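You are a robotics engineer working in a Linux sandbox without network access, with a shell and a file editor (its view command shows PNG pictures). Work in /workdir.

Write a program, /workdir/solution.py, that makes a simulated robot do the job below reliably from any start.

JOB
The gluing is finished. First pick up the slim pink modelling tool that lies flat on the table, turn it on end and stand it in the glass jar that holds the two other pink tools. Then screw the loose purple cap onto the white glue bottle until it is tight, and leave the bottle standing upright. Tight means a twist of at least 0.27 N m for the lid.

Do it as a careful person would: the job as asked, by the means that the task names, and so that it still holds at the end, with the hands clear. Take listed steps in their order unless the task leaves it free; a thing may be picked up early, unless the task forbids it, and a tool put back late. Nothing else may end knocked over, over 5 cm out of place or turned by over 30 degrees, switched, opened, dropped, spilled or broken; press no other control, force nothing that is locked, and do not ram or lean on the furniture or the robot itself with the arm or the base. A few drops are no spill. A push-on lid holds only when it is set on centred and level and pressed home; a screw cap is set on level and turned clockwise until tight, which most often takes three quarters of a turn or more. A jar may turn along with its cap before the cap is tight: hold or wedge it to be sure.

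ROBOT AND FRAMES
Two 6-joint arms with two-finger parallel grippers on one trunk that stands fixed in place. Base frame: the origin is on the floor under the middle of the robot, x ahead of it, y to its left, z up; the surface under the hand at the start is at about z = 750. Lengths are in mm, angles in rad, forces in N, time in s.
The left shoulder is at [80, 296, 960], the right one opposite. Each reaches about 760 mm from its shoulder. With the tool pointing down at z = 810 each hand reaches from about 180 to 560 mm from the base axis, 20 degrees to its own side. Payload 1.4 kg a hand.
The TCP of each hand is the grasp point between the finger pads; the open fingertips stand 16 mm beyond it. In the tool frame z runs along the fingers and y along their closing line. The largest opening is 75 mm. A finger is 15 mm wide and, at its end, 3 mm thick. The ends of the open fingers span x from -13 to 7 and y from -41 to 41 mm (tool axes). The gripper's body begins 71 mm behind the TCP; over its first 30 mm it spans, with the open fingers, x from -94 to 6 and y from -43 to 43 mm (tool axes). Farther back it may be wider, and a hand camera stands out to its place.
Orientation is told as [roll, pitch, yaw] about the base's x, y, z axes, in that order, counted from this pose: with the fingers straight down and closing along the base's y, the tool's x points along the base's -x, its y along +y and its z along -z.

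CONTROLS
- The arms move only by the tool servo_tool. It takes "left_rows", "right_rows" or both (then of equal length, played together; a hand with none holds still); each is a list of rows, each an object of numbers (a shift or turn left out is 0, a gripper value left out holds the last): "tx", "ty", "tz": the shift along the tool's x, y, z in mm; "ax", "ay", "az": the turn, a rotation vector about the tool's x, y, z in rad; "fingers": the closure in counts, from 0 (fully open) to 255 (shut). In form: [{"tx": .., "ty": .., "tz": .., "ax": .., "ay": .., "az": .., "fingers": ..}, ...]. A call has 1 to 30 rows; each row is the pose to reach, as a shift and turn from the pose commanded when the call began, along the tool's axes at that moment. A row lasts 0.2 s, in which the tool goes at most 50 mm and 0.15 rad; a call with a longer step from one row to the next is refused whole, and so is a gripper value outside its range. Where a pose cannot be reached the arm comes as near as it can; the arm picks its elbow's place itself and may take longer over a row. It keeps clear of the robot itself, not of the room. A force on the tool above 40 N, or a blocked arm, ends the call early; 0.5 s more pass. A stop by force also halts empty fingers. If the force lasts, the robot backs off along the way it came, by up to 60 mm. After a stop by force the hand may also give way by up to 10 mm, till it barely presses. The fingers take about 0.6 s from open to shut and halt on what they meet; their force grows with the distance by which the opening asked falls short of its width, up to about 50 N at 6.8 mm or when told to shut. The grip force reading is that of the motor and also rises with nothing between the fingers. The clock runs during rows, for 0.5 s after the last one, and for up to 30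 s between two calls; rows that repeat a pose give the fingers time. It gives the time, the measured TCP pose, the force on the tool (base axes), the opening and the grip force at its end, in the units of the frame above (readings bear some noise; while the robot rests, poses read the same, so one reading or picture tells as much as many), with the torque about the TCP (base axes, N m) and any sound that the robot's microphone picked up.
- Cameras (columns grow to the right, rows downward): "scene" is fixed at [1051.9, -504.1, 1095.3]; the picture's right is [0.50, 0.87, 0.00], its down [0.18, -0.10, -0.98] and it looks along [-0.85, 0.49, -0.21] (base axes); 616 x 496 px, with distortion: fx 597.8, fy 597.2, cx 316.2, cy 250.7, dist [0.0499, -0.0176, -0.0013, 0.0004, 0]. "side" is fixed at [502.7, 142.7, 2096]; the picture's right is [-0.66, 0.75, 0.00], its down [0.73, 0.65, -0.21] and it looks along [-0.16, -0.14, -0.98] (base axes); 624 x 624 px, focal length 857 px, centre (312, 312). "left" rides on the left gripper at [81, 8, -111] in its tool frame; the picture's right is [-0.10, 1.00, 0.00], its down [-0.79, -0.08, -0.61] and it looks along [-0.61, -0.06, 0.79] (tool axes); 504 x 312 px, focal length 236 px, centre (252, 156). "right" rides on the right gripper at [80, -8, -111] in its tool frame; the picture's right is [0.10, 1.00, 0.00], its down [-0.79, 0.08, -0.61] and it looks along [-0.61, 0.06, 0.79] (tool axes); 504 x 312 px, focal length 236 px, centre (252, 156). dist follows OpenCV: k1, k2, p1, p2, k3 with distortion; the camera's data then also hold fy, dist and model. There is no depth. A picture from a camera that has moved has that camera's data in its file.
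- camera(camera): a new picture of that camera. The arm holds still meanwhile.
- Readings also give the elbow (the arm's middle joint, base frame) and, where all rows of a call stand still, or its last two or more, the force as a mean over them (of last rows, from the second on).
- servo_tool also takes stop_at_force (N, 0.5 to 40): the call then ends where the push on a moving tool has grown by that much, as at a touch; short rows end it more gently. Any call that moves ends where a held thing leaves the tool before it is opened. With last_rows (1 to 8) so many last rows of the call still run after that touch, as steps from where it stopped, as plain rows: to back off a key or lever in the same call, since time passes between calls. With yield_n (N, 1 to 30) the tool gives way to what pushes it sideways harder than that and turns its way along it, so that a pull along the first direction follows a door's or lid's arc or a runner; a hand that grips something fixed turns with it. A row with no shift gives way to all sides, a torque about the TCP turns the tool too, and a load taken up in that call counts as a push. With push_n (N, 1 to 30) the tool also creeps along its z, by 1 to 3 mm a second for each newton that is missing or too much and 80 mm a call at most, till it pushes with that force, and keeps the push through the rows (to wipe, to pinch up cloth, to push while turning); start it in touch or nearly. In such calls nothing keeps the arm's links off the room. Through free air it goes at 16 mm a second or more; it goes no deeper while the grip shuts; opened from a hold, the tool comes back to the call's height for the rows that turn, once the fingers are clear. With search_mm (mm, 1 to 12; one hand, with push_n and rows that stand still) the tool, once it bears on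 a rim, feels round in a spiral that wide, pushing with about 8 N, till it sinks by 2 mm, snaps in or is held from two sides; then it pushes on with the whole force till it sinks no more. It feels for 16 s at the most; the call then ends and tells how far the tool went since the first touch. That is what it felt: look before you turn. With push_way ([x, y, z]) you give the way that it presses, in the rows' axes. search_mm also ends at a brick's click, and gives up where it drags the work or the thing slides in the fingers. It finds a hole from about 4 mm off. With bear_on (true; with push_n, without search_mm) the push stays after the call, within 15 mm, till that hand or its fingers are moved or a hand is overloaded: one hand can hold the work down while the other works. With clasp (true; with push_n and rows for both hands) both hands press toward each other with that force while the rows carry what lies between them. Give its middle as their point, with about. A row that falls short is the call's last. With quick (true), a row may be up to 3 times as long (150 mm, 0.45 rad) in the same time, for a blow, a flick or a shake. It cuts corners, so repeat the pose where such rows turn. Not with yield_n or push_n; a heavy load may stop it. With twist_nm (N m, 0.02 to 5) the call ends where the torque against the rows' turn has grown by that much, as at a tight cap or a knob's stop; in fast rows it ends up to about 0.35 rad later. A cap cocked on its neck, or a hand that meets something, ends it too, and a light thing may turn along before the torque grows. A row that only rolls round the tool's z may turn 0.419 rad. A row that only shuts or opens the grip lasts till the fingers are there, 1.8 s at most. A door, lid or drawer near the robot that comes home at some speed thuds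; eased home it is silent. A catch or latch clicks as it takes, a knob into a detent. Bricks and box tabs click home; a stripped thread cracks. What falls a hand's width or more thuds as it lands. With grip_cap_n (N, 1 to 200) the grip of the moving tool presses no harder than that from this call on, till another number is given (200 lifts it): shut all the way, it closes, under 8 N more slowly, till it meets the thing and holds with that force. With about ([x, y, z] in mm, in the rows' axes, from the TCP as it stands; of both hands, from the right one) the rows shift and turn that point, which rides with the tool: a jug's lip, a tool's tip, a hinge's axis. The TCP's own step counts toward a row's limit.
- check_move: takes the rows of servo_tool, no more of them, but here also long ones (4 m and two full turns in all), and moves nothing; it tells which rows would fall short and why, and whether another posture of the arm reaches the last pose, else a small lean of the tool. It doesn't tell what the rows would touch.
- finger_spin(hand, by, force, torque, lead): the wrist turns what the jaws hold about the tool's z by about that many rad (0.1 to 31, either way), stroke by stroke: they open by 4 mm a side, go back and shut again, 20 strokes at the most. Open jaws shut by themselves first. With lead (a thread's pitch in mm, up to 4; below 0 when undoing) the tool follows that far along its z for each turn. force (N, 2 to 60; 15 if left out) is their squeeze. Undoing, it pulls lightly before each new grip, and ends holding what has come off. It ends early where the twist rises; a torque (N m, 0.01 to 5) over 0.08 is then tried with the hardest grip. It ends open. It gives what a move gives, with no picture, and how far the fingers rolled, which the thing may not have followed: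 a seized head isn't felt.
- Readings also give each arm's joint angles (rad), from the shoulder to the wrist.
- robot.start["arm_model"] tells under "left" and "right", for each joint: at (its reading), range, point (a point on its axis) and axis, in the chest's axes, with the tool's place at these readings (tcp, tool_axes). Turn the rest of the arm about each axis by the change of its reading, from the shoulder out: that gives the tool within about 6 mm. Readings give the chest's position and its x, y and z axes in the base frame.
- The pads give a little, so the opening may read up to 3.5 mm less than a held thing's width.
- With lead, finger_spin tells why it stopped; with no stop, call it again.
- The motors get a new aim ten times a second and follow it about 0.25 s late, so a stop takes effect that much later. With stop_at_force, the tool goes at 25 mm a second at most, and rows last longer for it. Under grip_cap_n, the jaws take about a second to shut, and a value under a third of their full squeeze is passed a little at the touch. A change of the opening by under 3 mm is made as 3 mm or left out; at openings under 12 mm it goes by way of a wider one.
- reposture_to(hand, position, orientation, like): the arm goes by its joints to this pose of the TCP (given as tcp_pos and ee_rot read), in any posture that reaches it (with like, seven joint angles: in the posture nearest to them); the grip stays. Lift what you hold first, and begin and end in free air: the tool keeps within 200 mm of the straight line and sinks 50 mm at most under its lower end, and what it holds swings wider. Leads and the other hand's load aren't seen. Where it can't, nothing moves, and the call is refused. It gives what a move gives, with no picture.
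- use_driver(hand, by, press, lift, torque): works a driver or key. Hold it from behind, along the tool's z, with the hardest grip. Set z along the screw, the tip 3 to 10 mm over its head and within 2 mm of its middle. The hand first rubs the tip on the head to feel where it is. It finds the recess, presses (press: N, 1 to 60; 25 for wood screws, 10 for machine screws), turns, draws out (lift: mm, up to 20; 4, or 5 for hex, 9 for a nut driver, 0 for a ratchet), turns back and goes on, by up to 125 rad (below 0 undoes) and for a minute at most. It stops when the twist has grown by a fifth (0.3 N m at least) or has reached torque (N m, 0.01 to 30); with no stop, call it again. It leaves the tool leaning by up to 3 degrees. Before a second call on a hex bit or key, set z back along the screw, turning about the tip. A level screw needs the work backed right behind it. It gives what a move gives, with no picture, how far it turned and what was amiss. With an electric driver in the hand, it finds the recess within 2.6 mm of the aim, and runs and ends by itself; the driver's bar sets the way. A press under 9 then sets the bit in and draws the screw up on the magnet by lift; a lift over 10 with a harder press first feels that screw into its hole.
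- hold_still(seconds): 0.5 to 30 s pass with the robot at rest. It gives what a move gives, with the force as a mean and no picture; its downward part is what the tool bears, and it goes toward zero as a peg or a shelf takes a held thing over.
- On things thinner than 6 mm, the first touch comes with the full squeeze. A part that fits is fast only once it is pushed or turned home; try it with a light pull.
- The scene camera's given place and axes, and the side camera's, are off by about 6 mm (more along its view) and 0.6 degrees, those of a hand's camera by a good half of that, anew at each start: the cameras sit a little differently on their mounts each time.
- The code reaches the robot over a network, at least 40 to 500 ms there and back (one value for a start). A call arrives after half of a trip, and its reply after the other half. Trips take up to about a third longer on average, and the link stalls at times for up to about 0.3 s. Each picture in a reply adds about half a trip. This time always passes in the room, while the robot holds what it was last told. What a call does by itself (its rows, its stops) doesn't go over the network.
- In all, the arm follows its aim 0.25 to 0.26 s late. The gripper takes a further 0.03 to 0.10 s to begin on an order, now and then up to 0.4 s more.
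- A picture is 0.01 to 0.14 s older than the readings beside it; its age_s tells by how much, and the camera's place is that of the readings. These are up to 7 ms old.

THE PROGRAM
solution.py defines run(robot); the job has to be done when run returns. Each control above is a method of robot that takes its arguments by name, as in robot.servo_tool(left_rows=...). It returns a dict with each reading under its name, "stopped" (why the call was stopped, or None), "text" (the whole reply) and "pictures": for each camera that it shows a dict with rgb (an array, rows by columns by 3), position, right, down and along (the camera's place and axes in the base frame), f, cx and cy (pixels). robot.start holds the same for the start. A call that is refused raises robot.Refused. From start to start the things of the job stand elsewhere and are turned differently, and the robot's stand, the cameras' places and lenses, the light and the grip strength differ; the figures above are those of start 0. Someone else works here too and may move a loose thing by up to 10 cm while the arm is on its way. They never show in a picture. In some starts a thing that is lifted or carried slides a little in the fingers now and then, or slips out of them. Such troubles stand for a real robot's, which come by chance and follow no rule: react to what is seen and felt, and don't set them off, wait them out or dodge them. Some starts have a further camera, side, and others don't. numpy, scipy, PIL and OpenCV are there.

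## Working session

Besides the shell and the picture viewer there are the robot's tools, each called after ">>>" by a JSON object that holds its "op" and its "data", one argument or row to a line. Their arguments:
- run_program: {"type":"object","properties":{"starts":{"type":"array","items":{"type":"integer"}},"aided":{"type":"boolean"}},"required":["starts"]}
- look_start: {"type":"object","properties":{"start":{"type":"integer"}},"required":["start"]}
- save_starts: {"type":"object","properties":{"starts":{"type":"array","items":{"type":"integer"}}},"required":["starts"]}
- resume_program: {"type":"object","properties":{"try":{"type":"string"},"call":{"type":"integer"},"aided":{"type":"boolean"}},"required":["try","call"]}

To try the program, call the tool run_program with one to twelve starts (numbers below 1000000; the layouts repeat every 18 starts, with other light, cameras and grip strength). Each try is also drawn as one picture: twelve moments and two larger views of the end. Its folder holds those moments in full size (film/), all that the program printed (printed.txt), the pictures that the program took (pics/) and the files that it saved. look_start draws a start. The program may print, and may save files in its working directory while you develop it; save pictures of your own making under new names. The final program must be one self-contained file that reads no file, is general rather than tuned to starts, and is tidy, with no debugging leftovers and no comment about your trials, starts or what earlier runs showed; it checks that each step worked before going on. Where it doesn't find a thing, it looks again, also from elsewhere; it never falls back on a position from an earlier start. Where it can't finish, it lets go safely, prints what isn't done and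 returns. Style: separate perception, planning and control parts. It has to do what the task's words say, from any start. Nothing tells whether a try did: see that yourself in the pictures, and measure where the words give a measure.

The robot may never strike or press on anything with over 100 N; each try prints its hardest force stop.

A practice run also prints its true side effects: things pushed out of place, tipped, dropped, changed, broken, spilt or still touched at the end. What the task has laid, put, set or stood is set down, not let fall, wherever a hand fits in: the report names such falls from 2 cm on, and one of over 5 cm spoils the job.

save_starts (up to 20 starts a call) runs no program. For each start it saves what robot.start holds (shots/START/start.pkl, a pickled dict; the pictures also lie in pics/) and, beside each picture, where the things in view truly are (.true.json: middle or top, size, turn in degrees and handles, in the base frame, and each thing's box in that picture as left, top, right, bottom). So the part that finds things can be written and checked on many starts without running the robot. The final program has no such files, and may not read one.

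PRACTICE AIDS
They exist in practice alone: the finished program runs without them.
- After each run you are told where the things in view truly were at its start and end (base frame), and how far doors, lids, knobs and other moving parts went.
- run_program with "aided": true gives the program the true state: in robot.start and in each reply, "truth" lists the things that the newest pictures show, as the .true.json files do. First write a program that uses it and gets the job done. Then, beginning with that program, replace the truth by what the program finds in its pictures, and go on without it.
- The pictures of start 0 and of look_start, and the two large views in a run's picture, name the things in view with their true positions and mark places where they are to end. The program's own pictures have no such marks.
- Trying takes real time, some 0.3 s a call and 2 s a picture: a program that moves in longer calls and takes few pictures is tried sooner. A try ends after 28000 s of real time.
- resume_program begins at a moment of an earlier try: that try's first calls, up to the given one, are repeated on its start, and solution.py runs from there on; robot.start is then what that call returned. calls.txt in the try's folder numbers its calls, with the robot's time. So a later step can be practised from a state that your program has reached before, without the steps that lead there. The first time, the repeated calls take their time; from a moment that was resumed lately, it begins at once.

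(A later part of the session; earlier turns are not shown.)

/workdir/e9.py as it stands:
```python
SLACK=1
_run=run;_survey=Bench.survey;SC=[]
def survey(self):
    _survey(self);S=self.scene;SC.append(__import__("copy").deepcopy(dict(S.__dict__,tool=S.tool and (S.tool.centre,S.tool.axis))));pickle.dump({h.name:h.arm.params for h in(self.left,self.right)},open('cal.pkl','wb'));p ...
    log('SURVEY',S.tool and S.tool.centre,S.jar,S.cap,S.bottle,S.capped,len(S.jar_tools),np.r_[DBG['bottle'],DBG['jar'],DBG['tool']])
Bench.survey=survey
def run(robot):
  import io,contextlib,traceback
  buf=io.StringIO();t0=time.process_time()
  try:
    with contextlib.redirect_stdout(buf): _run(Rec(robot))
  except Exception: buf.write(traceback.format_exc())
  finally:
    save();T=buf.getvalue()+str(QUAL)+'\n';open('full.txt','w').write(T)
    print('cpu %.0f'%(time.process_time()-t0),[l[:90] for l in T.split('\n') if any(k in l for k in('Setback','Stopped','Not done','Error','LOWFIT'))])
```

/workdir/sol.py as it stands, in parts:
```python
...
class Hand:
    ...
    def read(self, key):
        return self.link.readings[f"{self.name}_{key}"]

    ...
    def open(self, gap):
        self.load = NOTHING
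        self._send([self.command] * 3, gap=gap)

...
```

```bash
cd /workdir && sh build.sh; cat sol.py dev.py e9.py > solution.py; python3 -c "import ast;ast.parse(open('solution.py').read())"; cat src/00_head.py src/10_geometry.py src/20_views.py src/21_calib.py
```

```text
"""Stand the modelling tool in the glass jar, then screw the cap onto the glue bottle."""

from itertools import combinations, product

import cv2
import numpy as np
from scipy import ndimage
from scipy.optimize import least_squares
from scipy.spatial import cKDTree
from scipy.spatial.distance import cdist
from scipy.spatial.transform import Rotation

TABLE_Z = 750.0
CELL = 4.0
MAP_X = np.arange(200.0, 780.0, CELL)
MAP_Y = np.arange(-520.0, 460.0, CELL)
# ---------------------------------------------------------------------------
# Geometry and kinematics
# ---------------------------------------------------------------------------

UP = np.array([0.0, 0.0, 1.0])
POINTING_DOWN = np.diag([-1.0, 1.0, -1.0])
JOINTS = [0, 1, 3, 4, 5, 6]          # the readings that belong to real joints


def unit(v):
    return v / np.linalg.norm(v, axis=-1, keepdims=True)


def heading(angle):
    return np.array([np.cos(angle), np.sin(angle), 0.0])


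def azimuth(v):
    return np.arctan2(v[1], v[0])


def wrap(angle):
    return (angle + np.pi) % (2 * np.pi) - np.pi


def turn(rotvec):
    return cv2.Rodrigues(np.asarray(rotvec, float))[0]


def rotvec(matrix):
    return Rotation.from_matrix(matrix).as_rotvec()


def at_height(point, z):
    return np.array([point[0], point[1], z], float)


def apart(a, b):
    """Distance in plan view."""
    return float(np.hypot(a[0] - b[0], a[1] - b[1]))


def hand_axes(yaw, pitch=0.0, roll=0.0):
    """Hand axes with the body toward `yaw`; pitch swings the fingers that way."""
    return turn(yaw * UP) @ turn([0, -pitch, 0]) @ turn([roll, 0, 0]) @ POINTING_DOWN


def ring(centre, radius, count=48):
    a = np.arange(count) * 2 * np.pi / count
    return centre + radius * np.stack([np.cos(a), np.sin(a), 0 * a], 1)


class Pose:
    """A position and a set of axes."""

    def __init__(self, p, R):
        self.p, self.R = np.array(p, float), np.array(R, float)

    def world(self, local):
        return self.p + np.asarray(local, float) @ self.R.T

    def local(self, world):
        return (np.asarray(world, float) - self.p) @ self.R

    def shifted(self, offset):
        return Pose(self.p + offset, self.R)

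    def turned(self, vector, about):
        R = turn(vector)
        return Pose(about + R @ (self.p - about), R @ self.R)

    def toward(self, other, share):
        return Pose(self.p + share * (other.p - self.p),
                    turn(share * rotvec(other.R @ self.R.T)) @ self.R)

    @staticmethod
    def placing(local, world, R):
        """The pose with axes R that has its point `local` at `world`."""
        return Pose(world - R @ np.asarray(local, float), R)


class Chain:
    """The nominal joint chain of one arm, with closed-form inverse kinematics."""

    def __init__(self, model, chest):
        self.q0 = np.array(model["at"])[JOINTS]
        self.limits = np.array(model["range"])[JOINTS]
        self.points = np.array(model["point"])[JOINTS] + chest
        self.axes = unit(np.array(model["axis"])[JOINTS])
        self.home = Pose(np.array(model["tcp"]) + chest,
                         Rotation.from_matrix(np.array(model["tool_axes"]).T).as_matrix())
        self.base = self.points[0]
        gap = self.points[5] - self.points[4]
        self.wrist = self.home.local(self.points[4] + self.axes[4] * (gap @ self.axes[4]))
        self.out = np.cross(self.axes[1], UP)
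        upper, fore = self.points[2] - self.points[1], self.points[3] - self.points[2]
        self.lengths = np.linalg.norm([upper, fore, self.home.world(self.wrist) - self.points[3]], axis=1)
        self.signs = np.sign([self.axes[0, 2], 1, 1, 1, self.axes[4] @ self.out,
                              self.axes[5] @ self.home.R[:, 2]])
        self.angles0 = self._angles(self.home)[0]

    def links(self, q):
        """Hand pose, joint points and joint axes."""
        R, t, points, axes = np.eye(3), np.zeros(3), [], []
        for point, axis, angle in zip(self.points, self.axes, q - self.q0):
            points.append(R @ point + t)
            axes.append(R @ axis)
            R = R @ turn(axis * angle)
            t = points[-1] - R @ point
        return Pose(R @ self.home.p + t, R @ self.home.R), np.array(points), np.array(axes)

    def forward(self, q):
        return self.links(q)[0]

    def clip(self, q):
        return np.clip(q, self.limits[:, 0] + [0, 0, 0.1, 0, 0, 0] + 0.005, self.limits[:, 1] - 0.005)

    def travel(self, a, b):
        """The length in mm of a move in joint space, with turns counted at a lever of 220 mm."""
        poses = [self.forward(q) for q in np.linspace(a, b, 2 + int(abs(a - b).max() / 0.3))]
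        return (len(poses) - 1) * max(max(np.linalg.norm(v.p - u.p), 220 * np.linalg.norm(rotvec(u.R.T @ v.R)))
                                      for u, v in zip(poses, poses[1:]))

    def loads(self, q):
        """A measure of the weight that each joint bears."""
        slopes = np.cumsum(q[..., 1:4] - self.q0[1:4] + self.angles0[1:4], -1)
        return np.sin(slopes) @ [[0, 1, 0, 0, 0, 0], [0, 0.63, 1, 0, 0, 0], [0, 0.2, 0.33, 1, 0, 0]]

    def _angles(self, pose):
        """Geometric joint angles for a pose, and the spare reach in mm."""
        upper, fore, drop = self.lengths
        wrist = pose.world(self.wrist) - self.base
        az = azimuth(wrist)
        out, side = heading(az), heading(az + np.pi / 2)
        z = pose.R[:, 2]
        slope = np.arctan2(z @ out, z[2]) % (2 * np.pi)
        shoulder = self.points[1] - self.base
        r = wrist @ out - drop * np.sin(slope) - shoulder @ self.out
        h = wrist[2] - drop * np.cos(slope) - shoulder[2]
        span = np.hypot(r, h)
        bend = np.arccos(np.clip((span ** 2 - upper ** 2 - fore ** 2) / (2 * upper * fore), -1, 1))
        lift = np.arctan2(r, h) - np.arctan2(fore * np.sin(bend), upper + fore * np.cos(bend))
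        motor = (UP * np.sin(slope) - out * np.cos(slope)) @ pose.R
        angles = [az, lift, bend, slope - lift - bend, np.arcsin(np.clip(z @ side, -1, 1)),
                  np.arctan2(motor[1], -motor[0])]
        return np.array(angles), upper + fore - span

    def inverse(self, pose):
        """Joint angles for a pose, or None beyond the arm's reach."""
        angles, spare = self._angles(pose)
        return self.q0 + self.signs * (angles - self.angles0) if spare > 0 else None


class Arm:
    """An arm with its calibration, which turns joint readings into true poses."""

    # joint offsets, base shift, camera shift, camera turn, sag of the shoulder, elbow and wrist
    MEAN = np.array([0, -.02, -.016, .03, 0, 0, 8, 0, -3, 0, 0, 0, 0, 0, 0, .013, .013, .004], float)
    SPREAD = np.array([.012, .015, .015, .04, .03, .05, 8, 6, 5, 4, 4, 4, .006, .006, .006, .006, .006, .006])

    def __init__(self, name, start, camera):
        self.name = name
        self.chain = Chain(start["arm_model"][name], np.array(start["chest position"]))
        self.params = self.MEAN.copy()
        self.camera, self.table_colour, self.fingertips = camera, None, []

    def offsets(self, q, params):
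        """True joint angles minus their readings."""
        return params[:6] + np.r_[0, params[15:18], 0, 0] * self.chain.loads(q)

    def links(self, q, params=None):
        params = self.params if params is None else params
        pose, points, axes = self.chain.links(q + self.offsets(q, params))
        return pose.shifted(params[6:9]), points + params[6:9], axes

    def pose(self, q, params=None):
        return self.links(q, params)[0]

    def mount(self, params):
        """The camera's pose in the hand's frame."""
        return Pose(self.camera.p + params[9:12], turn(params[12:15]) @ self.camera.R)

    def camera_pose(self, q, params=None):
        params = self.params if params is None else params
        hand, mount = self.pose(q, params), self.mount(params)
        return Pose(hand.world(mount.p), hand.R @ mount.R)

    def fingertip_misses(self, params):
        """How far the camera sees its own fingertips from where it should, in standard errors."""
        mount = self.mount(params)
        local = np.array([mount.local(point) for point, _ in self.fingertips]).reshape(-1, 3)
        seen = np.array([ray[:2] for _, ray in self.fingertips]).reshape(-1, 2)
        return ((local[:, :2] / local[:, 2:] - seen) / 0.0012).ravel()

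    def solve(self, pose):
        """Joint readings that give a true pose, or None."""
        q = self.chain.inverse(pose.shifted(-self.params[6:9]))
        return None if q is None else q - self.offsets(q, self.params)

    def slack(self, q):
        """Least distance to a joint's end in rad; a straight elbow counts as an end."""
        if q is None:
            return -1.0
        limits = self.chain.limits
        return float(min((q - limits[:, 0]).min(), (limits[:, 1] - q).min(), q[2] - 0.45))
# ---------------------------------------------------------------------------
# Perception: pictures from the hands, and calibration of the arms from them
# ---------------------------------------------------------------------------

class View:
    """A hand camera's picture, with the joint readings at which it was taken."""

    def __init__(self, picture, arm, q, gap):
        self.rgb = np.ascontiguousarray(picture["rgb"], np.uint8)
        self.f, self.centre = picture["f"], np.array([picture["cx"], picture["cy"]]) - 0.5
        self.arm, self.q, self.gap = arm, q, gap
        levels = np.log(self.rgb.astype(np.float32) + 8)
        self.logs = np.dstack([levels[..., 0] - levels[..., 1], levels[..., 2] - levels[..., 1], levels.mean(2)])
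        self.update()

    def update(self):
        """Take over the arm's present calibration."""
        self.hand, self.camera = self.arm.pose(self.q), self.arm.camera_pose(self.q)
        self.free = self._unobstructed()

    @property
    def tint(self):
        """Redness, blueness and brightness, counted from those of the table."""
        return self.logs - self.arm.table_colour

    def _unobstructed(self):
        mask = np.ones(self.rgb.shape[:2], np.uint8)
        finger = FINGER[:, :3] + [0, self.gap / 2, 0]
        body = [[x, y, z] for x in (-100, 8) for y in (-48, 48) for z in (-64, -90)]
        parts = [body] + [part * [1, side, 1] for side in (1, -1)
                          for part in (finger[finger[:, 2] > -30], finger[finger[:, 2] < -20])]
        for part in parts:
            outline = cv2.convexHull(np.round(self.project(self.hand.world(part))).astype(np.int32))
            cv2.fillConvexPoly(mask, outline, 0)
        return cv2.erode(mask, np.ones((9, 9), np.uint8))

    def project(self, points):
        local = self.camera.local(points)
        return self.centre + self.f * local[..., :2] / np.maximum(local[..., 2:], 1e-3)

    def directions(self, pixels):
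        """Rays through pixels, in the camera's frame."""
        flat = (np.asarray(pixels, float) - self.centre) / self.f
        return np.concatenate([flat, np.ones_like(flat[..., :1])], -1)

    def rays(self, pixels):
        return unit(self.directions(pixels) @ self.camera.R.T)

    def on_level(self, pixels, z):
        rays = self.rays(pixels)
        return self.camera.p + rays * (z - self.camera.p[2]) / np.minimum(rays[..., 2:], -1e-3)

    def sample(self, image, points):
        """Values of an image at base-frame points, and whether those are in view."""
        pixels = self.project(points).clip(-99, 9999).astype(np.float32)
        shape = pixels.shape[:-1]
        if pixels.ndim != 3:
            pixels = pixels.reshape(-1, shape[-1], 2)
        values = cv2.remap(image, pixels, None, cv2.INTER_LINEAR, borderMode=cv2.BORDER_REPLICATE)
        seen = cv2.remap(self.free, pixels, None, cv2.INTER_NEAREST) > 0
        return values.reshape(shape + image.shape[2:]), seen.reshape(shape)
PLAN_STEP = 1.25
PLAN = np.stack(np.broadcast_arrays(np.arange(MAP_X[0], MAP_X[-1], PLAN_STEP)[:, None],
                                    np.arange(MAP_Y[0], MAP_Y[-1], PLAN_STEP), TABLE_Z + 1), -1)


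def plan_point(cells):
    """Base-frame points of (column, row) places in a plan view."""
    return PLAN[0, 0] + PLAN_STEP * np.c_[cells[:, 1], cells[:, 0], np.zeros(len(cells))]


def footprint(view, points):
    """How many mm of the table one pixel covers there."""
    reach = np.linalg.norm(points - view.camera.p, axis=-1)
    return view.camera.local(points)[..., 2] * reach / (view.f * (view.camera.p[2] - TABLE_Z))


def plan_view(view):
    """The table's texture as seen from above, and where it is seen sharply enough."""
    values, seen = view.sample(view.logs[..., 2].copy(), PLAN)
    seen &= footprint(view, PLAN) < 3.8
    texture = cv2.GaussianBlur(values, (0, 0), 0.9) - cv2.GaussianBlur(values, (0, 0), 5)
    return texture, cv2.erode(seen.astype(np.uint8), np.ones((15, 15), np.uint8))


def rough_sightings(views):
    """Rows of (spot, view, column, row) for spots that two views share; needs no calibration."""
    sift, found, rows = cv2.SIFT_create(500, contrastThreshold=0.02), [], []
    for texture, seen in map(plan_view, views):
        keys, codes = sift.detectAndCompute((128 + 140 * texture).clip(0, 255).astype(np.uint8), seen)
        found.append((plan_point(np.array([k.pt for k in keys]).reshape(-1, 2)), codes,
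                      np.radians([k.angle for k in keys])))
    for i, j in combinations(range(len(views)), 2):
        (a, codes_a, angles_a), (b, codes_b, angles_b) = found[i], found[j]
        if min(len(a), len(b)) < 3:
            continue
        cost = cdist(codes_a, codes_b)
        cost[(cdist(a, b) > 90) | (abs(wrap(angles_a[:, None] - angles_b)) > 0.5)] = 420
        best, ranked = cost.argmin(1), np.sort(cost, 1)
        mutual = cost.argmin(0)[best] == np.arange(len(a))
        for k in np.flatnonzero(mutual & (ranked[:, 0] < 0.72 * np.minimum(ranked[:, 1], 420))):
            spot = len(rows) // 2
            rows += [(spot, i, *views[i].project(a[k])), (spot, j, *views[j].project(b[best[k]]))]
    return np.array(rows).reshape(-1, 4)


def peak_offset(left, middle, right):
    return 0.5 * (left - right) / (left - 2 * middle + right - 1e-9)


def fine_sightings(views, search, half=6):
    """The same for many views at once, by correlation with their common plan view."""
    textures, masks = map(np.array, zip(*map(plan_view, views)))
    count, edge, rows = masks.sum(0, dtype=int), half + search, []
    ranked = np.sort(np.where(masks, textures, np.float32(9)), 0)
    common = sum(np.take_along_axis(ranked, k.clip(0)[None], 0)[0] for k in (count // 2, (count - 1) // 2)) / 2
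    common[count == 0] = 0
    inner = np.zeros_like(masks[0])
    inner[edge:-edge, edge:-edge] = count[edge:-edge, edge:-edge] >= 2
    corners = cv2.goodFeaturesToTrack(np.tanh(common * 8), 700, 0.002, 8, mask=inner, blockSize=5)
    for spot, (x, y) in enumerate(corners.reshape(-1, 2).astype(int)):
        patch = common[y - half:y + half + 1, x - half:x + half + 1]
        for i in np.flatnonzero(masks[:, y, x]):
            score = cv2.matchTemplate(textures[i, y - edge:y + edge + 1, x - edge:x + edge + 1],
                                      patch, cv2.TM_CCOEFF_NORMED)
            _, top, _, (u, v) = cv2.minMaxLoc(score)
            if top > 0.72 and 0 < u < 2 * search and 0 < v < 2 * search:
                cell = [x + u - search + peak_offset(*score[v, u - 1:u + 2]),
                        y + v - search + peak_offset(*score[v - 1:v + 2, u])]
                rows.append((spot, i, *views[i].project(plan_point(np.array([cell]))[0])))
    return np.array(rows).reshape(-1, 4)


class Bundle:
    """Sightings of spots on or just above the table, and the arms' errors that explain them."""

    def __init__(self, views, sightings):
        spots = sightings[:, 0].astype(int)
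        sightings = sightings[np.bincount(spots)[spots] > 1]
        self.views, self.arms = views, list(dict.fromkeys(view.arm for view in views))
        self.spot = np.unique(sightings[:, 0], return_inverse=True)[1]
        self.view = sightings[:, 1].astype(int)
        self.rays = np.array([views[i].directions(row[2:]) for i, row in zip(self.view, sightings)])
        self.grain = np.array([footprint(views[i], views[i].on_level(row[2:], TABLE_Z))
                               for i, row in zip(self.view, sightings)])
        self.weight, self.flatness = np.ones(len(self.spot)), np.ones(self.spot.max() + 1)

    def _params(self, x):
        return dict(zip(self.arms, Arm.MEAN + Arm.SPREAD * x.reshape(len(self.arms), -1)))

    def _misses(self, x):
        """How far each ray passes its spot in mm, and the spots' heights."""
        params = self._params(x)
        cameras = [view.arm.camera_pose(view.q, params[view.arm]) for view in self.views]
        places = np.array([camera.p for camera in cameras])[self.view]
        rays = np.einsum("nij,nj->ni", np.array([camera.R for camera in cameras])[self.view], self.rays)
        slopes = rays[:, :2] / np.minimum(rays[:, 2:], -0.05)
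        lines = np.c_[places[:, :2] + slopes * (TABLE_Z + 1 - places[:, 2:]), slopes]

        def total(values):
            return np.bincount(self.spot, values * self.weight)

        lines -= (np.array([total(column) for column in lines.T]) / total(1)).T[self.spot]
        hits, slopes = lines[:, :2], lines[:, 2:]
        heights = -total((hits * slopes).sum(1)) / (total((slopes ** 2).sum(1)) + self.flatness)
        return hits + slopes * heights[self.spot, None], heights

    def _residuals(self, x):
        misses, heights = self._misses(x)
        return np.concatenate([(misses * np.sqrt(self.weight)[:, None]).ravel(), heights * np.sqrt(self.flatness), x]
                              + [arm.fingertip_misses(params) for arm, params in self._params(x).items()])

    def adjust(self, noises):
        """Refit with ever less tolerance (in pixels); gives the number of sightings that agree."""
        x = np.concatenate([(arm.params - Arm.MEAN) / Arm.SPREAD for arm in self.arms])
        for noise in noises:
            spread = noise * self.grain
            for _ in range(3):
                misses, heights = self._misses(x)
                self.weight = 1 / (spread ** 2 + (misses ** 2).sum(1) / 2)
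                self.flatness = 0.5 / (4 * noise ** 2 + heights ** 2 * np.where(heights > 0, 2, 0.3))
            x = least_squares(self._residuals, x, max_nfev=2).x
        for arm, params in self._params(x).items():
            arm.params = params
        for view in self.views:
            view.update()
        return int((np.linalg.norm(self._misses(x)[0], axis=1) < 0.7 * self.grain).sum())


def note_table_colour(views):
    """Keep the table's colour as each camera sees it."""
    points, seen_by = PLAN[60:360:8, ::8], {}
    for view in views:
        colours, seen = view.sample(view.logs, points)
        seen_by.setdefault(view.arm, []).append(colours[seen & (footprint(view, points) < 3)])
    for arm, colours in seen_by.items():
        arm.table_colour = np.median(np.vstack(colours), 0)


def note_fingertips(views):
    """Find the tips of the open fingers in the views of one hand."""
    outline = np.array([[-21.7, 0.3, -3], [-8.6, 0.3, 13], [4.7, 0.3, 16], [4.7, 3.1, 16], [7, 5.8, -10]])
    view, light = views[0], np.mean([view.logs[..., 2] for view in views], 0)
    for side in (1, -1):
        points = (outline + [0, np.mean([v.gap for v in views]) / 2, 0]) * [1, side, 1]
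        corners = view.project(view.hand.world(points))
        edges = list(zip(corners, corners[1:], (8, 6, 4, 14)))
        pixels = np.vstack([np.linspace(a, b, 2 * n + 1)[1::2] for a, b, n in edges])
        normals = np.vstack([[side * unit(b - a)[::-1] * [1, -1]] * n for a, b, n in edges])
        shift = np.zeros(2)
        for span in (16, 1.5):
            shifts = shift + np.stack(np.meshgrid(*[np.linspace(-span, span, 33)] * 2), -1).reshape(-1, 1, 2)
            inside, outside = (cv2.remap(light, (shifts + pixels + d * normals).astype(np.float32), None,
                                         cv2.INTER_LINEAR) for d in (-1, 1))
            scores = np.tanh(2 * (outside - inside)).mean(1)
            shift = shifts[scores.argmax(), 0]
        if scores.max() > 0.4:
            view.arm.fingertips.append((points[1], view.directions(corners[1] + shift)))


def calibrate(views):
    """Calibrate the arms from overlapping views of the table; gives the number of good sightings."""
    for arm in {view.arm for view in views if not view.arm.fingertips}:
        note_fingertips([view for view in views if view.arm is arm and view.gap > 73])
    Bundle(views, rough_sightings(views)).adjust((12, 6, 3, 1.5, 1))
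    note_table_colour(views)
    Bundle(views, fine_sightings(views, 5)).adjust((1, 0.5, 0.4))
    return Bundle(views, fine_sightings(views, 4)).adjust((0.4, 0.3, 0.3, 0.3))
```

```bash
cd /workdir && cat src/22_things.py src/23_heights.py src/25_scene.py
```

```text
# ---------------------------------------------------------------------------
# Perception: the things of the job
# ---------------------------------------------------------------------------

CAP_RADIUS, CAP_HEIGHT = 15.0, 18.0
CAP_LOOSE, CAP_SUNK = 11.5, 14.0                                 # how far the loose and the tight cap go over the neck
BOTTLE_RADIUS, BOTTLE_HEIGHT = 27.0, 153.0
BOTTLE_OUTLINE = [(-38, 27), (-28, 22), (-19, 16), (8, 15)]      # height over the mouth, radius
COLLAR_DEPTH, BAND_DEPTH = 19.0, 66.0                            # how far under the mouth its purple rings lie
JAR_RADIUS, JAR_RIM_RADIUS, JAR_HEIGHT = 35.0, 30.5, 114.0
TOOL_LENGTH, TOOL_RADIUS = 163.0, 4.2
SEARCH = PLAN[::2, ::2]
SEARCH_STEP = 2 * PLAN_STEP


def ramp(values, zero, one):
    return np.clip((values - zero) / (one - zero), 0, 1)


def purple(view):
    red, blue, light = cv2.split(view.tint)
    return ramp(blue, 0.1, 0.6) * ramp(red, -0.16, -0.03) * ramp(red, 0.45, 0.32) * ramp(light, 0.7, 0.45)


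def pink(view):
    red, blue, _ = cv2.split(view.tint)
    return ramp(red, 0.15, 0.35) * ramp(blue, 0.25, 0.5)


def white(view):
    red, _, light = cv2.split(view.tint)
    return ramp(light, -0.1, 0.5) * ramp(red, 0.1, 0.0) * ramp(red, -0.5, -0.35)


def lightness(view):
    return view.tint[..., 2].copy()


def blueness(view):
    return ramp(view.tint[..., 1], 0.0, 0.6)


def dark_lines(view):
    light = lightness(view)
    return ramp(cv2.morphologyEx(light, cv2.MORPH_BLACKHAT, np.ones((7, 7), np.uint8)), 0.05, 0.7)


def purple_lines(view):
    """Purple stripes on white."""
    red, blue, light = cv2.split(view.tint)
    kernel = np.ones((9, 9), np.uint8)
    return (ramp(cv2.morphologyEx(light, cv2.MORPH_BLACKHAT, kernel), 0.05, 0.6)
            * ramp(cv2.morphologyEx(red + blue, cv2.MORPH_TOPHAT, kernel), 0.05, 0.3) * ramp(blue, 0.1, 0.3))


def level_map(views, feature, height):
    """A feature's mean over the views, on a level at some height over the table."""
    points, total, count = SEARCH + (height - 1) * UP, 0, 0
    for view in views:
        values, seen = view.sample(feature(view), points)
        weight = seen * ramp(footprint(view, SEARCH), 6, 3)
        total, count = total + values * weight, count + weight
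    return (total / (count + min(1.5, 0.15 * len(views)))).astype(np.float32)


def ring_mean(values, inner, outer):
    """Mean of a level map over a ring round each of its cells."""
    span = np.arange(-int(outer / SEARCH_STEP) - 1, int(outer / SEARCH_STEP) + 2) * SEARCH_STEP
    radius = np.hypot(span, span[:, None])
    kernel = ramp(radius, inner - 1.25, inner + 1.25) * ramp(radius, outer + 1.25, outer - 1.25)
    return cv2.filter2D(values, -1, kernel / kernel.sum())


def peak(scores, near=None, within=130.0):
    """The place and value of a level map's greatest value."""
    if near is not None:
        scores = np.where(np.linalg.norm(SEARCH[..., :2] - near[:2], axis=2) < within, scores, -1)
    cell = np.unravel_index(scores.argmax(), scores.shape)
    return at_height(SEARCH[cell], TABLE_Z), float(scores[cell])


def fit_shape(views, marks, start, spans):
    """Shift a shape until it fits the views best; gives its place and the quality of the fit.

    marks(view) lists (image, points, weights): the weighted image values at the points should sum high.
    """
    parts = []
    for view in views:
        distance = np.linalg.norm(view.camera.p - start)
        for image, points, weights in marks(view):
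            seen = view.sample(image, start + points)[1].all(0) if points.size else np.zeros(1, bool)
            if seen.any():
                parts.append((view, image, points[:, seen], np.array(weights), (200 / distance) ** 2, seen.mean()))
    if not parts:
        return start, 0.0
    place, counts = np.array(start, float), np.ceil(np.array(spans) / 2)
    for step in (2, 0.8, 0.3, 0.12):
        places = place + step * np.stack(np.meshgrid(*[np.arange(-n, n + 1) for n in counts]), -1).reshape(-1, 3)
        counts, scores = counts.clip(0, 3), 0
        for view, image, points, weights, trust, share in parts:
            values = view.sample(image, places[:, None] + points.reshape(-1, 3))[0]
            scores = scores + trust * share * values.reshape(len(places), len(weights), -1).mean(2) @ weights
        place = places[scores.argmax()]
    return place, float(scores.max() / sum(part[4] * part[5] for part in parts))


def facing(view, centre, count=32):
    """Outward normals round an upright thing, and how far the camera stands out along each."""
    normals = ring(np.zeros(3), 1, count)
    return normals, normals @ (view.camera.p - centre)


def edge_width(view, centre):
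    return 1.1 * np.linalg.norm(view.camera.p - centre) / view.f


def fit_cap(views, foot, spans=(6, 6, 0)):
    """The middle of the underside of the upright cap."""
    def marks(view):
        normals, out = facing(view, foot)
        lift, width = np.where(out > CAP_RADIUS, 0, CAP_HEIGHT)[:, None] * UP, 1.3 * edge_width(view, foot)
        return [(blueness(view), np.array([normals * (CAP_RADIUS + d) + lift for d in (-width, width)]), (1, -1))]
    return fit_shape(views, marks, foot, spans)


def find_cap(views, near=None):
    top = level_map(views, purple, CAP_HEIGHT)
    foot, score = peak(ring_mean(top, -9, CAP_RADIUS - 2) - ring_mean(top, CAP_RADIUS + 8, CAP_RADIUS + 16), near)
    return fit_cap(views, foot)[0] if score > 0.4 else None


def fit_bottle(views, mouth, spans=(6, 6, 6)):
    """The middle of the bottle's open mouth."""
    def marks(view):
        normals, out = facing(view, mouth)
        stripes, light, width = purple_lines(view), lightness(view), edge_width(view, mouth)
        return [(0.6 * light, np.array([normals * (9.8 + d) for d in (-width, width)]), (-1, 1)),
                (stripes, normals[None, out > 14] * 14.3 - COLLAR_DEPTH * UP, (1,)),
                (stripes, normals[None, out > 60] * BOTTLE_RADIUS - BAND_DEPTH * UP, (1,))]
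    return fit_shape(views, marks, mouth, spans)


def fit_capped(views, mouth, spans=(6, 6, 4)):
    """The same with the cap on."""
    def marks(view):
        normals, out = facing(view, mouth)
        lift = np.where(out > CAP_RADIUS, -COLLAR_DEPTH, CAP_HEIGHT - CAP_SUNK)[:, None] * UP
        width = 1.6 * edge_width(view, mouth)
        return [(purple(view), np.array([normals * (CAP_RADIUS + d) + lift for d in (-width, width)]), (1, -1)),
                (purple_lines(view), normals[None, out > 60] * BOTTLE_RADIUS - BAND_DEPTH * UP, (0.5,))]
    return fit_shape(views, marks, mouth, spans)


def fit_band(view, mouth):
    """The same from the purple band round its body, seen from the side."""
    def marks(view):
        ahead, width = azimuth(view.camera.p - mouth), edge_width(view, mouth)
        face = np.array([heading(ahead + angle) for angle in np.linspace(-1.1, 1.1, 12)]) * BOTTLE_RADIUS
        edge = np.arccos(BOTTLE_RADIUS / apart(view.camera.p, mouth))
        sides = np.array([heading(ahead + side * edge) for side in (-1, 1)])
        return [(purple(view), np.array([face + (rise - BAND_DEPTH) * UP for rise in (-7, -3, 3, 7)]), (-0.3, 0.3, 0.3, -0.3)),
                (purple(view), np.array([sides * (BOTTLE_RADIUS + d) - BAND_DEPTH * UP for d in (-width, width)]), (0.4, -0.4))]
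    for spans in ((20, 20, 12), (4, 4, 4)):
        mouth, quality = fit_shape([view], marks, mouth, spans)
    return mouth, quality


def is_capped(views, mouth):
    top = ring(mouth + (CAP_HEIGHT - CAP_SUNK) * UP, CAP_RADIUS / 2)[None]
    values, seen = map(np.array, zip(*(view.sample(purple(view), top) for view in views)))
    return (values * seen).sum() > 0.5 * seen.sum()


def find_bottle(views, near=None):
    stripes = (ring_mean(level_map(views, purple_lines, BOTTLE_HEIGHT - BAND_DEPTH), BOTTLE_RADIUS - 3, BOTTLE_RADIUS + 3)
               + ring_mean(level_map(views, purple_lines, BOTTLE_HEIGHT - COLLAR_DEPTH), 12, 17))
    body = ring_mean(level_map(views, white, BOTTLE_HEIGHT - 40), -9, BOTTLE_RADIUS - 5)
    foot, score = peak(stripes * body, near)
    DBG['bottle'] = score, peak(np.where(np.linalg.norm(SEARCH - foot, axis=2) > 30, stripes * body, 0))[1]
    mouth = foot + BOTTLE_HEIGHT * UP
    return (fit_capped if is_capped(views, mouth) else fit_bottle)(views, mouth)[0] if score > 0.05 else None


def fit_jar(views, rim, spans=(6, 6, 5)):
    """The middle of the jar's rim."""
    def marks(view):
        return [(dark_lines(view), ring(np.zeros(3), JAR_RIM_RADIUS, 48)[None], (1,))]
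    return fit_shape(views, marks, rim, spans)


def find_jar(views, near=None):
    lines = level_map(views, dark_lines, JAR_HEIGHT)
    rim = ring_mean(lines, JAR_RIM_RADIUS - 2, JAR_RIM_RADIUS + 2) - ring_mean(lines, 37, 44)
    tools = sum(ring_mean(level_map(views, pink, height) ** 2, -9, JAR_RIM_RADIUS) for height in (70, 95, 120))
    foot, score = peak(rim * np.sqrt(tools.clip(0)), near)
    DBG['jar'] = score, peak(np.where(np.linalg.norm(SEARCH - foot, axis=2) > 12, rim * np.sqrt(tools.clip(0)), 0))[1]
    return fit_jar(views, foot + JAR_HEIGHT * UP)[0] if score > 0.04 else None


class Rod:
    """Where the modelling tool is: its middle, and the direction of its length."""

    def __init__(self, centre, axis):
        self.centre, self.axis = np.array(centre, float), unit(np.array(axis, float))

    def at(self, along):
        return self.centre + np.multiply.outer(along, self.axis)

    def seen_from(self, pose):
        return Rod(pose.local(self.centre), self.axis @ pose.R)

    def out_of(self, pose):
        return Rod(pose.world(self.centre), pose.R @ self.axis)


def rosy(view):
    red, blue, _ = cv2.split(view.tint)
    return ramp(blue + 0.7 * red, 0.08, 0.5) * ramp(red, -0.1, 0.05)


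def cross_sections(view, points, axis, offsets):
    """Redness and blueness at offsets across a thin line, less those of its flanks; and where it is in view."""
    image = view.tint[..., :2].clip([-0.15, -0.1], [0.3, 0.4]).astype(np.float32)
    across = unit(np.cross(axis, points.reshape(-1, 3).mean(0) - view.camera.p))
    values, seen = zip(*(view.sample(image, points + offset * across) for offset in (-8, 8, *offsets)))
    lit = view.sample(lightness(view), points)[0] > -0.75            # not hidden by a hand's dark fingers
    return np.array(values[2:]) - (values[0] + values[1]) / 2, np.all(seen[2:], 0) & lit


def tool_parts(along):
    """One on the tool's pink handle, and one on all of it with its white ends."""
    return np.stack([ramp(abs(along), 45, 42), ramp(abs(along), TOOL_LENGTH / 2 + 1, TOOL_LENGTH / 2 - 6)], -1)


def swing_rod(views, trusts, rod, sideways, sway):
    """The rod with both its ends shifted sideways, by up to `sway`, to where it fits the views best."""
    along, offsets = np.arange(-78.0, 79, 3), np.linspace(-sway, sway, 17)
    look = tool_parts(along) @ [[0.17, 0.05], [-0.08, 0.11]]
    shifts = np.array(list(product(offsets, repeat=len(sideways)))) @ sideways
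    shifts = shifts[np.linalg.norm(shifts, axis=1) < sway + 1e-6]
    lines = np.array(list(product(offsets, repeat=2))) @ [0.5 - along / 156, 0.5 + along / 156]
    scores = -6e-4 * cdist(shifts, shifts) ** 2 - 1e-4 * cdist(shifts, -shifts)
    for view, trust in zip(views, trusts):
        across = unit(np.cross(rod.axis, rod.centre - view.camera.p))
        values, seen = cross_sections(view, rod.at(along) + np.multiply.outer(lines, across), rod.axis, (-3, -1, 1, 3))
        table = ((values.mean(0) * look).sum(2) * seen).sum(1).reshape(17, 17)
        index = 8 + 8 * (shifts @ across) / sway
        scores += trust * ndimage.map_coordinates(table, np.meshgrid(index, index, indexing="ij"), order=1, mode="nearest")
    ends = rod.at([-78, 78]) + shifts[list(np.unravel_index(scores.argmax(), scores.shape))]
    return Rod(ends.mean(0), ends[1] - ends[0])


def fit_tool(views, rod, sideways, sway=8.0, slide=20.0):
    """Swing a rod's ends in the `sideways` directions and slide it till it fits; gives it and the fit's quality."""
    trusts = [(200 / np.linalg.norm(view.camera.p - rod.centre)) ** 2 for view in views]
    for scale in (1, 0.4, 0.15):
        rod = swing_rod(views, trusts, rod, sideways, scale * sway)
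        along, total, weight = np.arange(-115.0, 116), 0, 1e-6
        for view, trust in zip(views, trusts):
            values, seen = cross_sections(view, rod.at(along)[None], rod.axis, (-3, -1.5, 0, 1.5, 3))
            total, weight = total + trust * seen.T * ramp(values.max(0)[0], 0.03, 0.11), weight + trust * seen.T
        profile, weight = ndimage.grey_closing(total / weight, (7, 1)), weight.clip(0, 1)
        shifts = np.arange(-slide, slide + 0.1, 0.5)
        misses = (weight * (profile - tool_parts(along - shifts[:, None])) ** 2).sum((1, 2))
        shift = shifts[(misses + 0.003 * shifts ** 2).argmin()]
        rod = Rod(rod.at(shift), rod.axis)
    blank = (weight * (tool_parts(along - shift) ** 2 + profile ** 2)).sum()
    return rod, float((blank - misses.min()) / (blank + 12))


def find_tool(views, near=None):
    """The tool where it lies flat on the table."""
    ridge = cv2.morphologyEx(level_map(views, rosy, TOOL_RADIUS), cv2.MORPH_TOPHAT, np.ones((7, 7), np.uint8))
    span, found = np.arange(-18, 19) * SEARCH_STEP, []
    for angle in np.radians(np.arange(0, 180, 4)):
        along, across = (span[:, None] * np.cos(a) + span * np.sin(a) for a in (angle, angle + np.pi / 2))
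        line, flanks = ((abs(along) < 42) * ramp(abs(abs(across) - offset), 3.5, 1) for offset in (0, 10))
        kernel = line / line.sum() - flanks / flanks.sum()
        found.append((*peak(cv2.filter2D(np.sqrt(ridge), -1, kernel), near), angle))
    foot, score, angle = max(found, key=lambda row: row[1])
    rod, quality = fit_tool(views, Rod(foot + TOOL_RADIUS * UP, heading(angle)), [heading(angle + np.pi / 2)])
    DBG['tool'] = score, max([0]+[r[1] for r in found if apart(r[0], foot) > 50]), quality
    return rod if score > 0.3 and quality > 0.78 else None


DBG={}
# ---------------------------------------------------------------------------
# Perception: the heights of everything else
# ---------------------------------------------------------------------------

SHRINK = 0.6                                                     # size of the pictures used for stereo
SWEEP = TABLE_Z + 380 - 1 / np.linspace(1 / 386, 1 / 135, 96)    # heights that stereo tries
LEVELS = TABLE_Z + CELL * np.arange(100)
GRID = np.stack(np.broadcast_arrays(MAP_X[:, None], MAP_Y, 0.0), -1)


def level_homography(view, z):
    """From (x, y, 1) on a level to the pixels of a shrunk view."""
    lens = np.array([[view.f, 0, view.centre[0] + 0.5], [0, view.f, view.centre[1] + 0.5], [0, 0, 1]])
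    shrink = np.array([[SHRINK, 0, -0.5], [0, SHRINK, -0.5], [0, 0, 1]])
    return shrink @ lens @ view.camera.R.T @ np.c_[np.eye(3)[:, :2], z * UP - view.camera.p]


def shrunk(view):
    light = cv2.resize(view.logs[..., 2] + 0.5 * view.logs[..., 0], None, None, SHRINK, SHRINK, cv2.INTER_AREA)
    return light, cv2.resize(view.free, light.shape[::-1], interpolation=cv2.INTER_NEAREST)


def stereo_points(view, others):
    """Base-frame points on the edges in a view, by matching them with other views."""
    light, free = shrunk(view)
    edges = np.nonzero(cv2.Canny((light * 50).clip(0, 255).astype(np.uint8), 10, 22, L2gradient=True) * free)

    def local_mean(image):
        return cv2.blur(image, (5, 5))[edges]

    mean = local_mean(light)
    variance = local_mean(light * light) - mean ** 2
    scores = np.zeros((len(others), len(SWEEP), len(mean)), np.float32)
    for j, other in enumerate(others):
        images = shrunk(other)
        for k, z in enumerate(SWEEP):
            warp = level_homography(other, z) @ np.linalg.inv(level_homography(view, z))
            copy, seen = (cv2.warpPerspective(image, warp, light.shape[::-1], flags=cv2.WARP_INVERSE_MAP | way)
                          for image, way in zip(images, (cv2.INTER_LINEAR, cv2.INTER_NEAREST)))
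            level = local_mean(copy)
            spread = variance + local_mean(copy * copy) - level ** 2 + 0.25 * (mean - level) ** 2 + 1e-3
            scores[j, k] = 2 * seen[edges] * (local_mean(copy * light) - mean * level) / spread
    scores = np.sort(scores, 0)[-2:].mean(0)
    best, top = scores.argmax(0), scores.max(0)
    rival = np.where(abs(np.arange(len(SWEEP))[:, None] - best) > 4, scores, 0).max(0)
    points = view.on_level((np.c_[edges[::-1]] + 0.5) / SHRINK - 0.5, SWEEP[best][:, None])
    return points[(top > 0.62) & (top > rival + 0.05) & (top > scores[:3].max(0) + 0.08)]


def stereo_solids(views):
    """Cells (x, y, level) in which several views agree on an edge."""
    clouds = []
    for view in views:
        baselines = np.array([np.linalg.norm(other.camera.p - view.camera.p) for other in views])
        clouds.append(stereo_points(view, [views[i] for i in baselines.argsort() if baselines[i] > 35][:6]))
    points = np.vstack(clouds)
    points = points[sum(cKDTree(cloud).query(points)[0] < 4.5 for cloud in clouds) >= 3]
    cells = np.round((points - GRID[0, 0] - TABLE_Z * UP) / CELL).astype(int)
    solid = np.zeros(GRID.shape[:2] + LEVELS.shape, bool)
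    solid[tuple(cells[((cells >= 0) & (cells < solid.shape)).all(1)].T)] = True
    return solid


def thin_things(view):
    """Where a view differs from its close surroundings."""
    image = (view.logs * [100, 100, 45] + [128, 128, 0]).clip(0, 255).astype(np.uint8)
    contrast = np.linalg.norm(cv2.GaussianBlur(image.astype(np.float32), (0, 0), 0.7) - cv2.medianBlur(image, 21), axis=2)
    return cv2.dilate(ramp(contrast, 6, 14), np.ones((3, 3), np.uint8))


def rods(views, solid):
    """Cells of thin things that rise from tall solids: nearly every view shows something there."""
    votes, count = np.zeros((2,) + solid.shape, np.float32)
    for view in views:
        image = thin_things(view)
        for k in np.flatnonzero((LEVELS > TABLE_Z + 95) & (LEVELS < TABLE_Z + 245)):
            values, seen = view.sample(image, GRID + LEVELS[k] * UP)
            seen &= np.linalg.norm(GRID + LEVELS[k] * UP - view.camera.p, axis=2) < 430
            votes[..., k] += seen * values
            count[..., k] += seen
    parts = ndimage.label(votes > 0.74 * (count + 1.5), np.ones((3, 3, 3)))[0]
    return np.isin(parts, parts[solid & (parts > 0)])


def height_map(views):
    solid = stereo_solids(views)
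    solid |= rods(views, solid)
    groups = ndimage.label(ndimage.maximum_filter(solid, 3), np.ones((3, 3, 3)))[0]
    solid &= np.bincount(groups[solid], minlength=groups.max() + 1)[groups] > 3
    heights = (solid * LEVELS).max(2).clip(TABLE_Z)
    tall = np.where(heights > TABLE_Z + 190, heights, 0)         # fewer views see these: give them room
    return np.maximum(ndimage.grey_closing(heights, 3), ndimage.maximum_filter(tall, 7))


def bare_map(views, shade):
    """Cells in which the table looks bare, or at most `shade` darker."""
    votes, points = 0, GRID + TABLE_Z * UP
    for view in views:
        values, seen = view.sample(cv2.GaussianBlur(view.tint, (0, 0), 1), points)
        red, blue, light = cv2.split(values)
        bare = (np.hypot(red, blue) < 0.1 + 0.15 * shade) & (light < 0.45) & (light > -shade)
        votes = votes + (seen & (footprint(view, points) < 3)) * np.where(bare, 1, -0.6)
    return votes > 0


def litter_map(views):
    """Cells in which something thin lies on the table, such as a cord."""
    points, votes, count = GRID + (TABLE_Z + 1) * UP, 0, 0
    for view in views:
        values, seen = view.sample(cv2.dilate(thin_things(view) * (view.tint[..., 2] > 0), np.ones((3, 3))), points)
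        seen &= footprint(view, points) < 3
        votes, count = votes + seen * values, count + seen
    return votes > 0.5 * (count + 1)


def large_parts(cells, least):
    parts = ndimage.label(cells, np.ones((3, 3)))[0]
    return cells & (np.bincount(parts.ravel())[parts] >= least)


def table_top(views):
    """The cells that lie on the table."""
    large = large_parts(ndimage.binary_opening(bare_map(views, 0.4), np.ones((7, 7))), 600)
    outline = cv2.convexHull(cv2.findNonZero(large.astype(np.uint8)))
    return cv2.fillConvexPoly(np.zeros(large.shape, np.uint8), outline, 1) > 0


def jar_contents(views, rim):
    """Points on the pink tools that stand in the jar, counted from the middle of its rim."""
    across, down = np.arange(-39, 40, 3.0), np.arange(8 - JAR_HEIGHT, 40, 3.0)
    points = np.stack(np.meshgrid(across, across, down), -1)
    samples = [view.sample(pink(view), rim + points) for view in views]
    share = sum(values * seen for values, seen in samples) / (1 + sum(seen for _, seen in samples))
    return points[share > 0.6 * share.max()]
class Scene:
    """What is known of the table: the job's things, and the heights of all else."""

    def __init__(self, views):
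        self.tool, self.jar = find_tool(views), find_jar(views)
        self.cap, self.bottle = find_cap(views), find_bottle(views)
        self.capped = self.bottle is not None and is_capped(views, self.bottle)
        top = table_top(views)
        self.bare = top & ~large_parts(~bare_map(views, 0.9) | litter_map(views), 18)
        self.clutter = np.where(ndimage.binary_dilation(top, iterations=4), height_map(views), TABLE_Z)
        self.jar_tools, self.jar_tips = np.zeros((2, 0, 3))
        if self.jar is not None:
            self.jar_tools = jar_contents(views, self.jar)
            tips = within(self.jar, 50) & (self.clutter > self.jar[2] + 22)
            self.jar_tips = (GRID + self.clutter[..., None] * UP)[tips] - self.jar
        for place, radius in ((self.jar, 50), (self.cap, 26), (self.bottle, 38)):
            if place is not None:
                fringe = within(place, radius + 7) & (self.clutter > TABLE_Z + 70) & (place is self.bottle)
                self.clutter[within(place, radius) | fringe] = TABLE_Z
                self.bare[within(place, radius)] = True
        if self.tool is not None:
            for place in self.tool.at(np.arange(-80, 81, 8)):
                self.bare[within(place, 11)] = True
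        self.clutter[~large_parts(self.clutter > TABLE_Z + 6, 7)] = TABLE_Z
        self.bare = ~large_parts(~self.bare, 7)

    def heights(self, without=""):
        """The map of heights with the job's standing things drawn in."""
        columns = []
        if self.jar is not None:
            columns += [(self.jar + 4 * UP, JAR_RADIUS)] + [(self.jar + tip, 3) for tip in self.jar_tips]
        if self.cap is not None and "cap" not in without:
            columns.append((self.cap + CAP_HEIGHT * UP, CAP_RADIUS))
        if self.bottle is not None and "bottle" not in without:
            columns += [(self.bottle + rise * UP, radius) for rise, radius in BOTTLE_OUTLINE]
        heights = self.clutter.copy()
        for top, radius in columns:
            heights = np.maximum(heights, within(top, radius) * top[2])
        return heights

    def bare_room(self, without=""):
        """How far each cell is from anything that is not bare table, in mm."""
        return ndimage.distance_transform_edt(self.bare & (self.heights(without) < TABLE_Z + 6), CELL) - CELL / 2


def within(place, radius):
    """The cells round a place."""
    return np.hypot(GRID[..., 0] - place[0], GRID[..., 1] - place[1]) <= radius


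def read_map(values, points):
    cells = (np.asarray(points)[..., :2] - GRID[0, 0, :2]) / CELL
    return ndimage.map_coordinates(values, np.moveaxis(cells, -1, 0), order=1)
```

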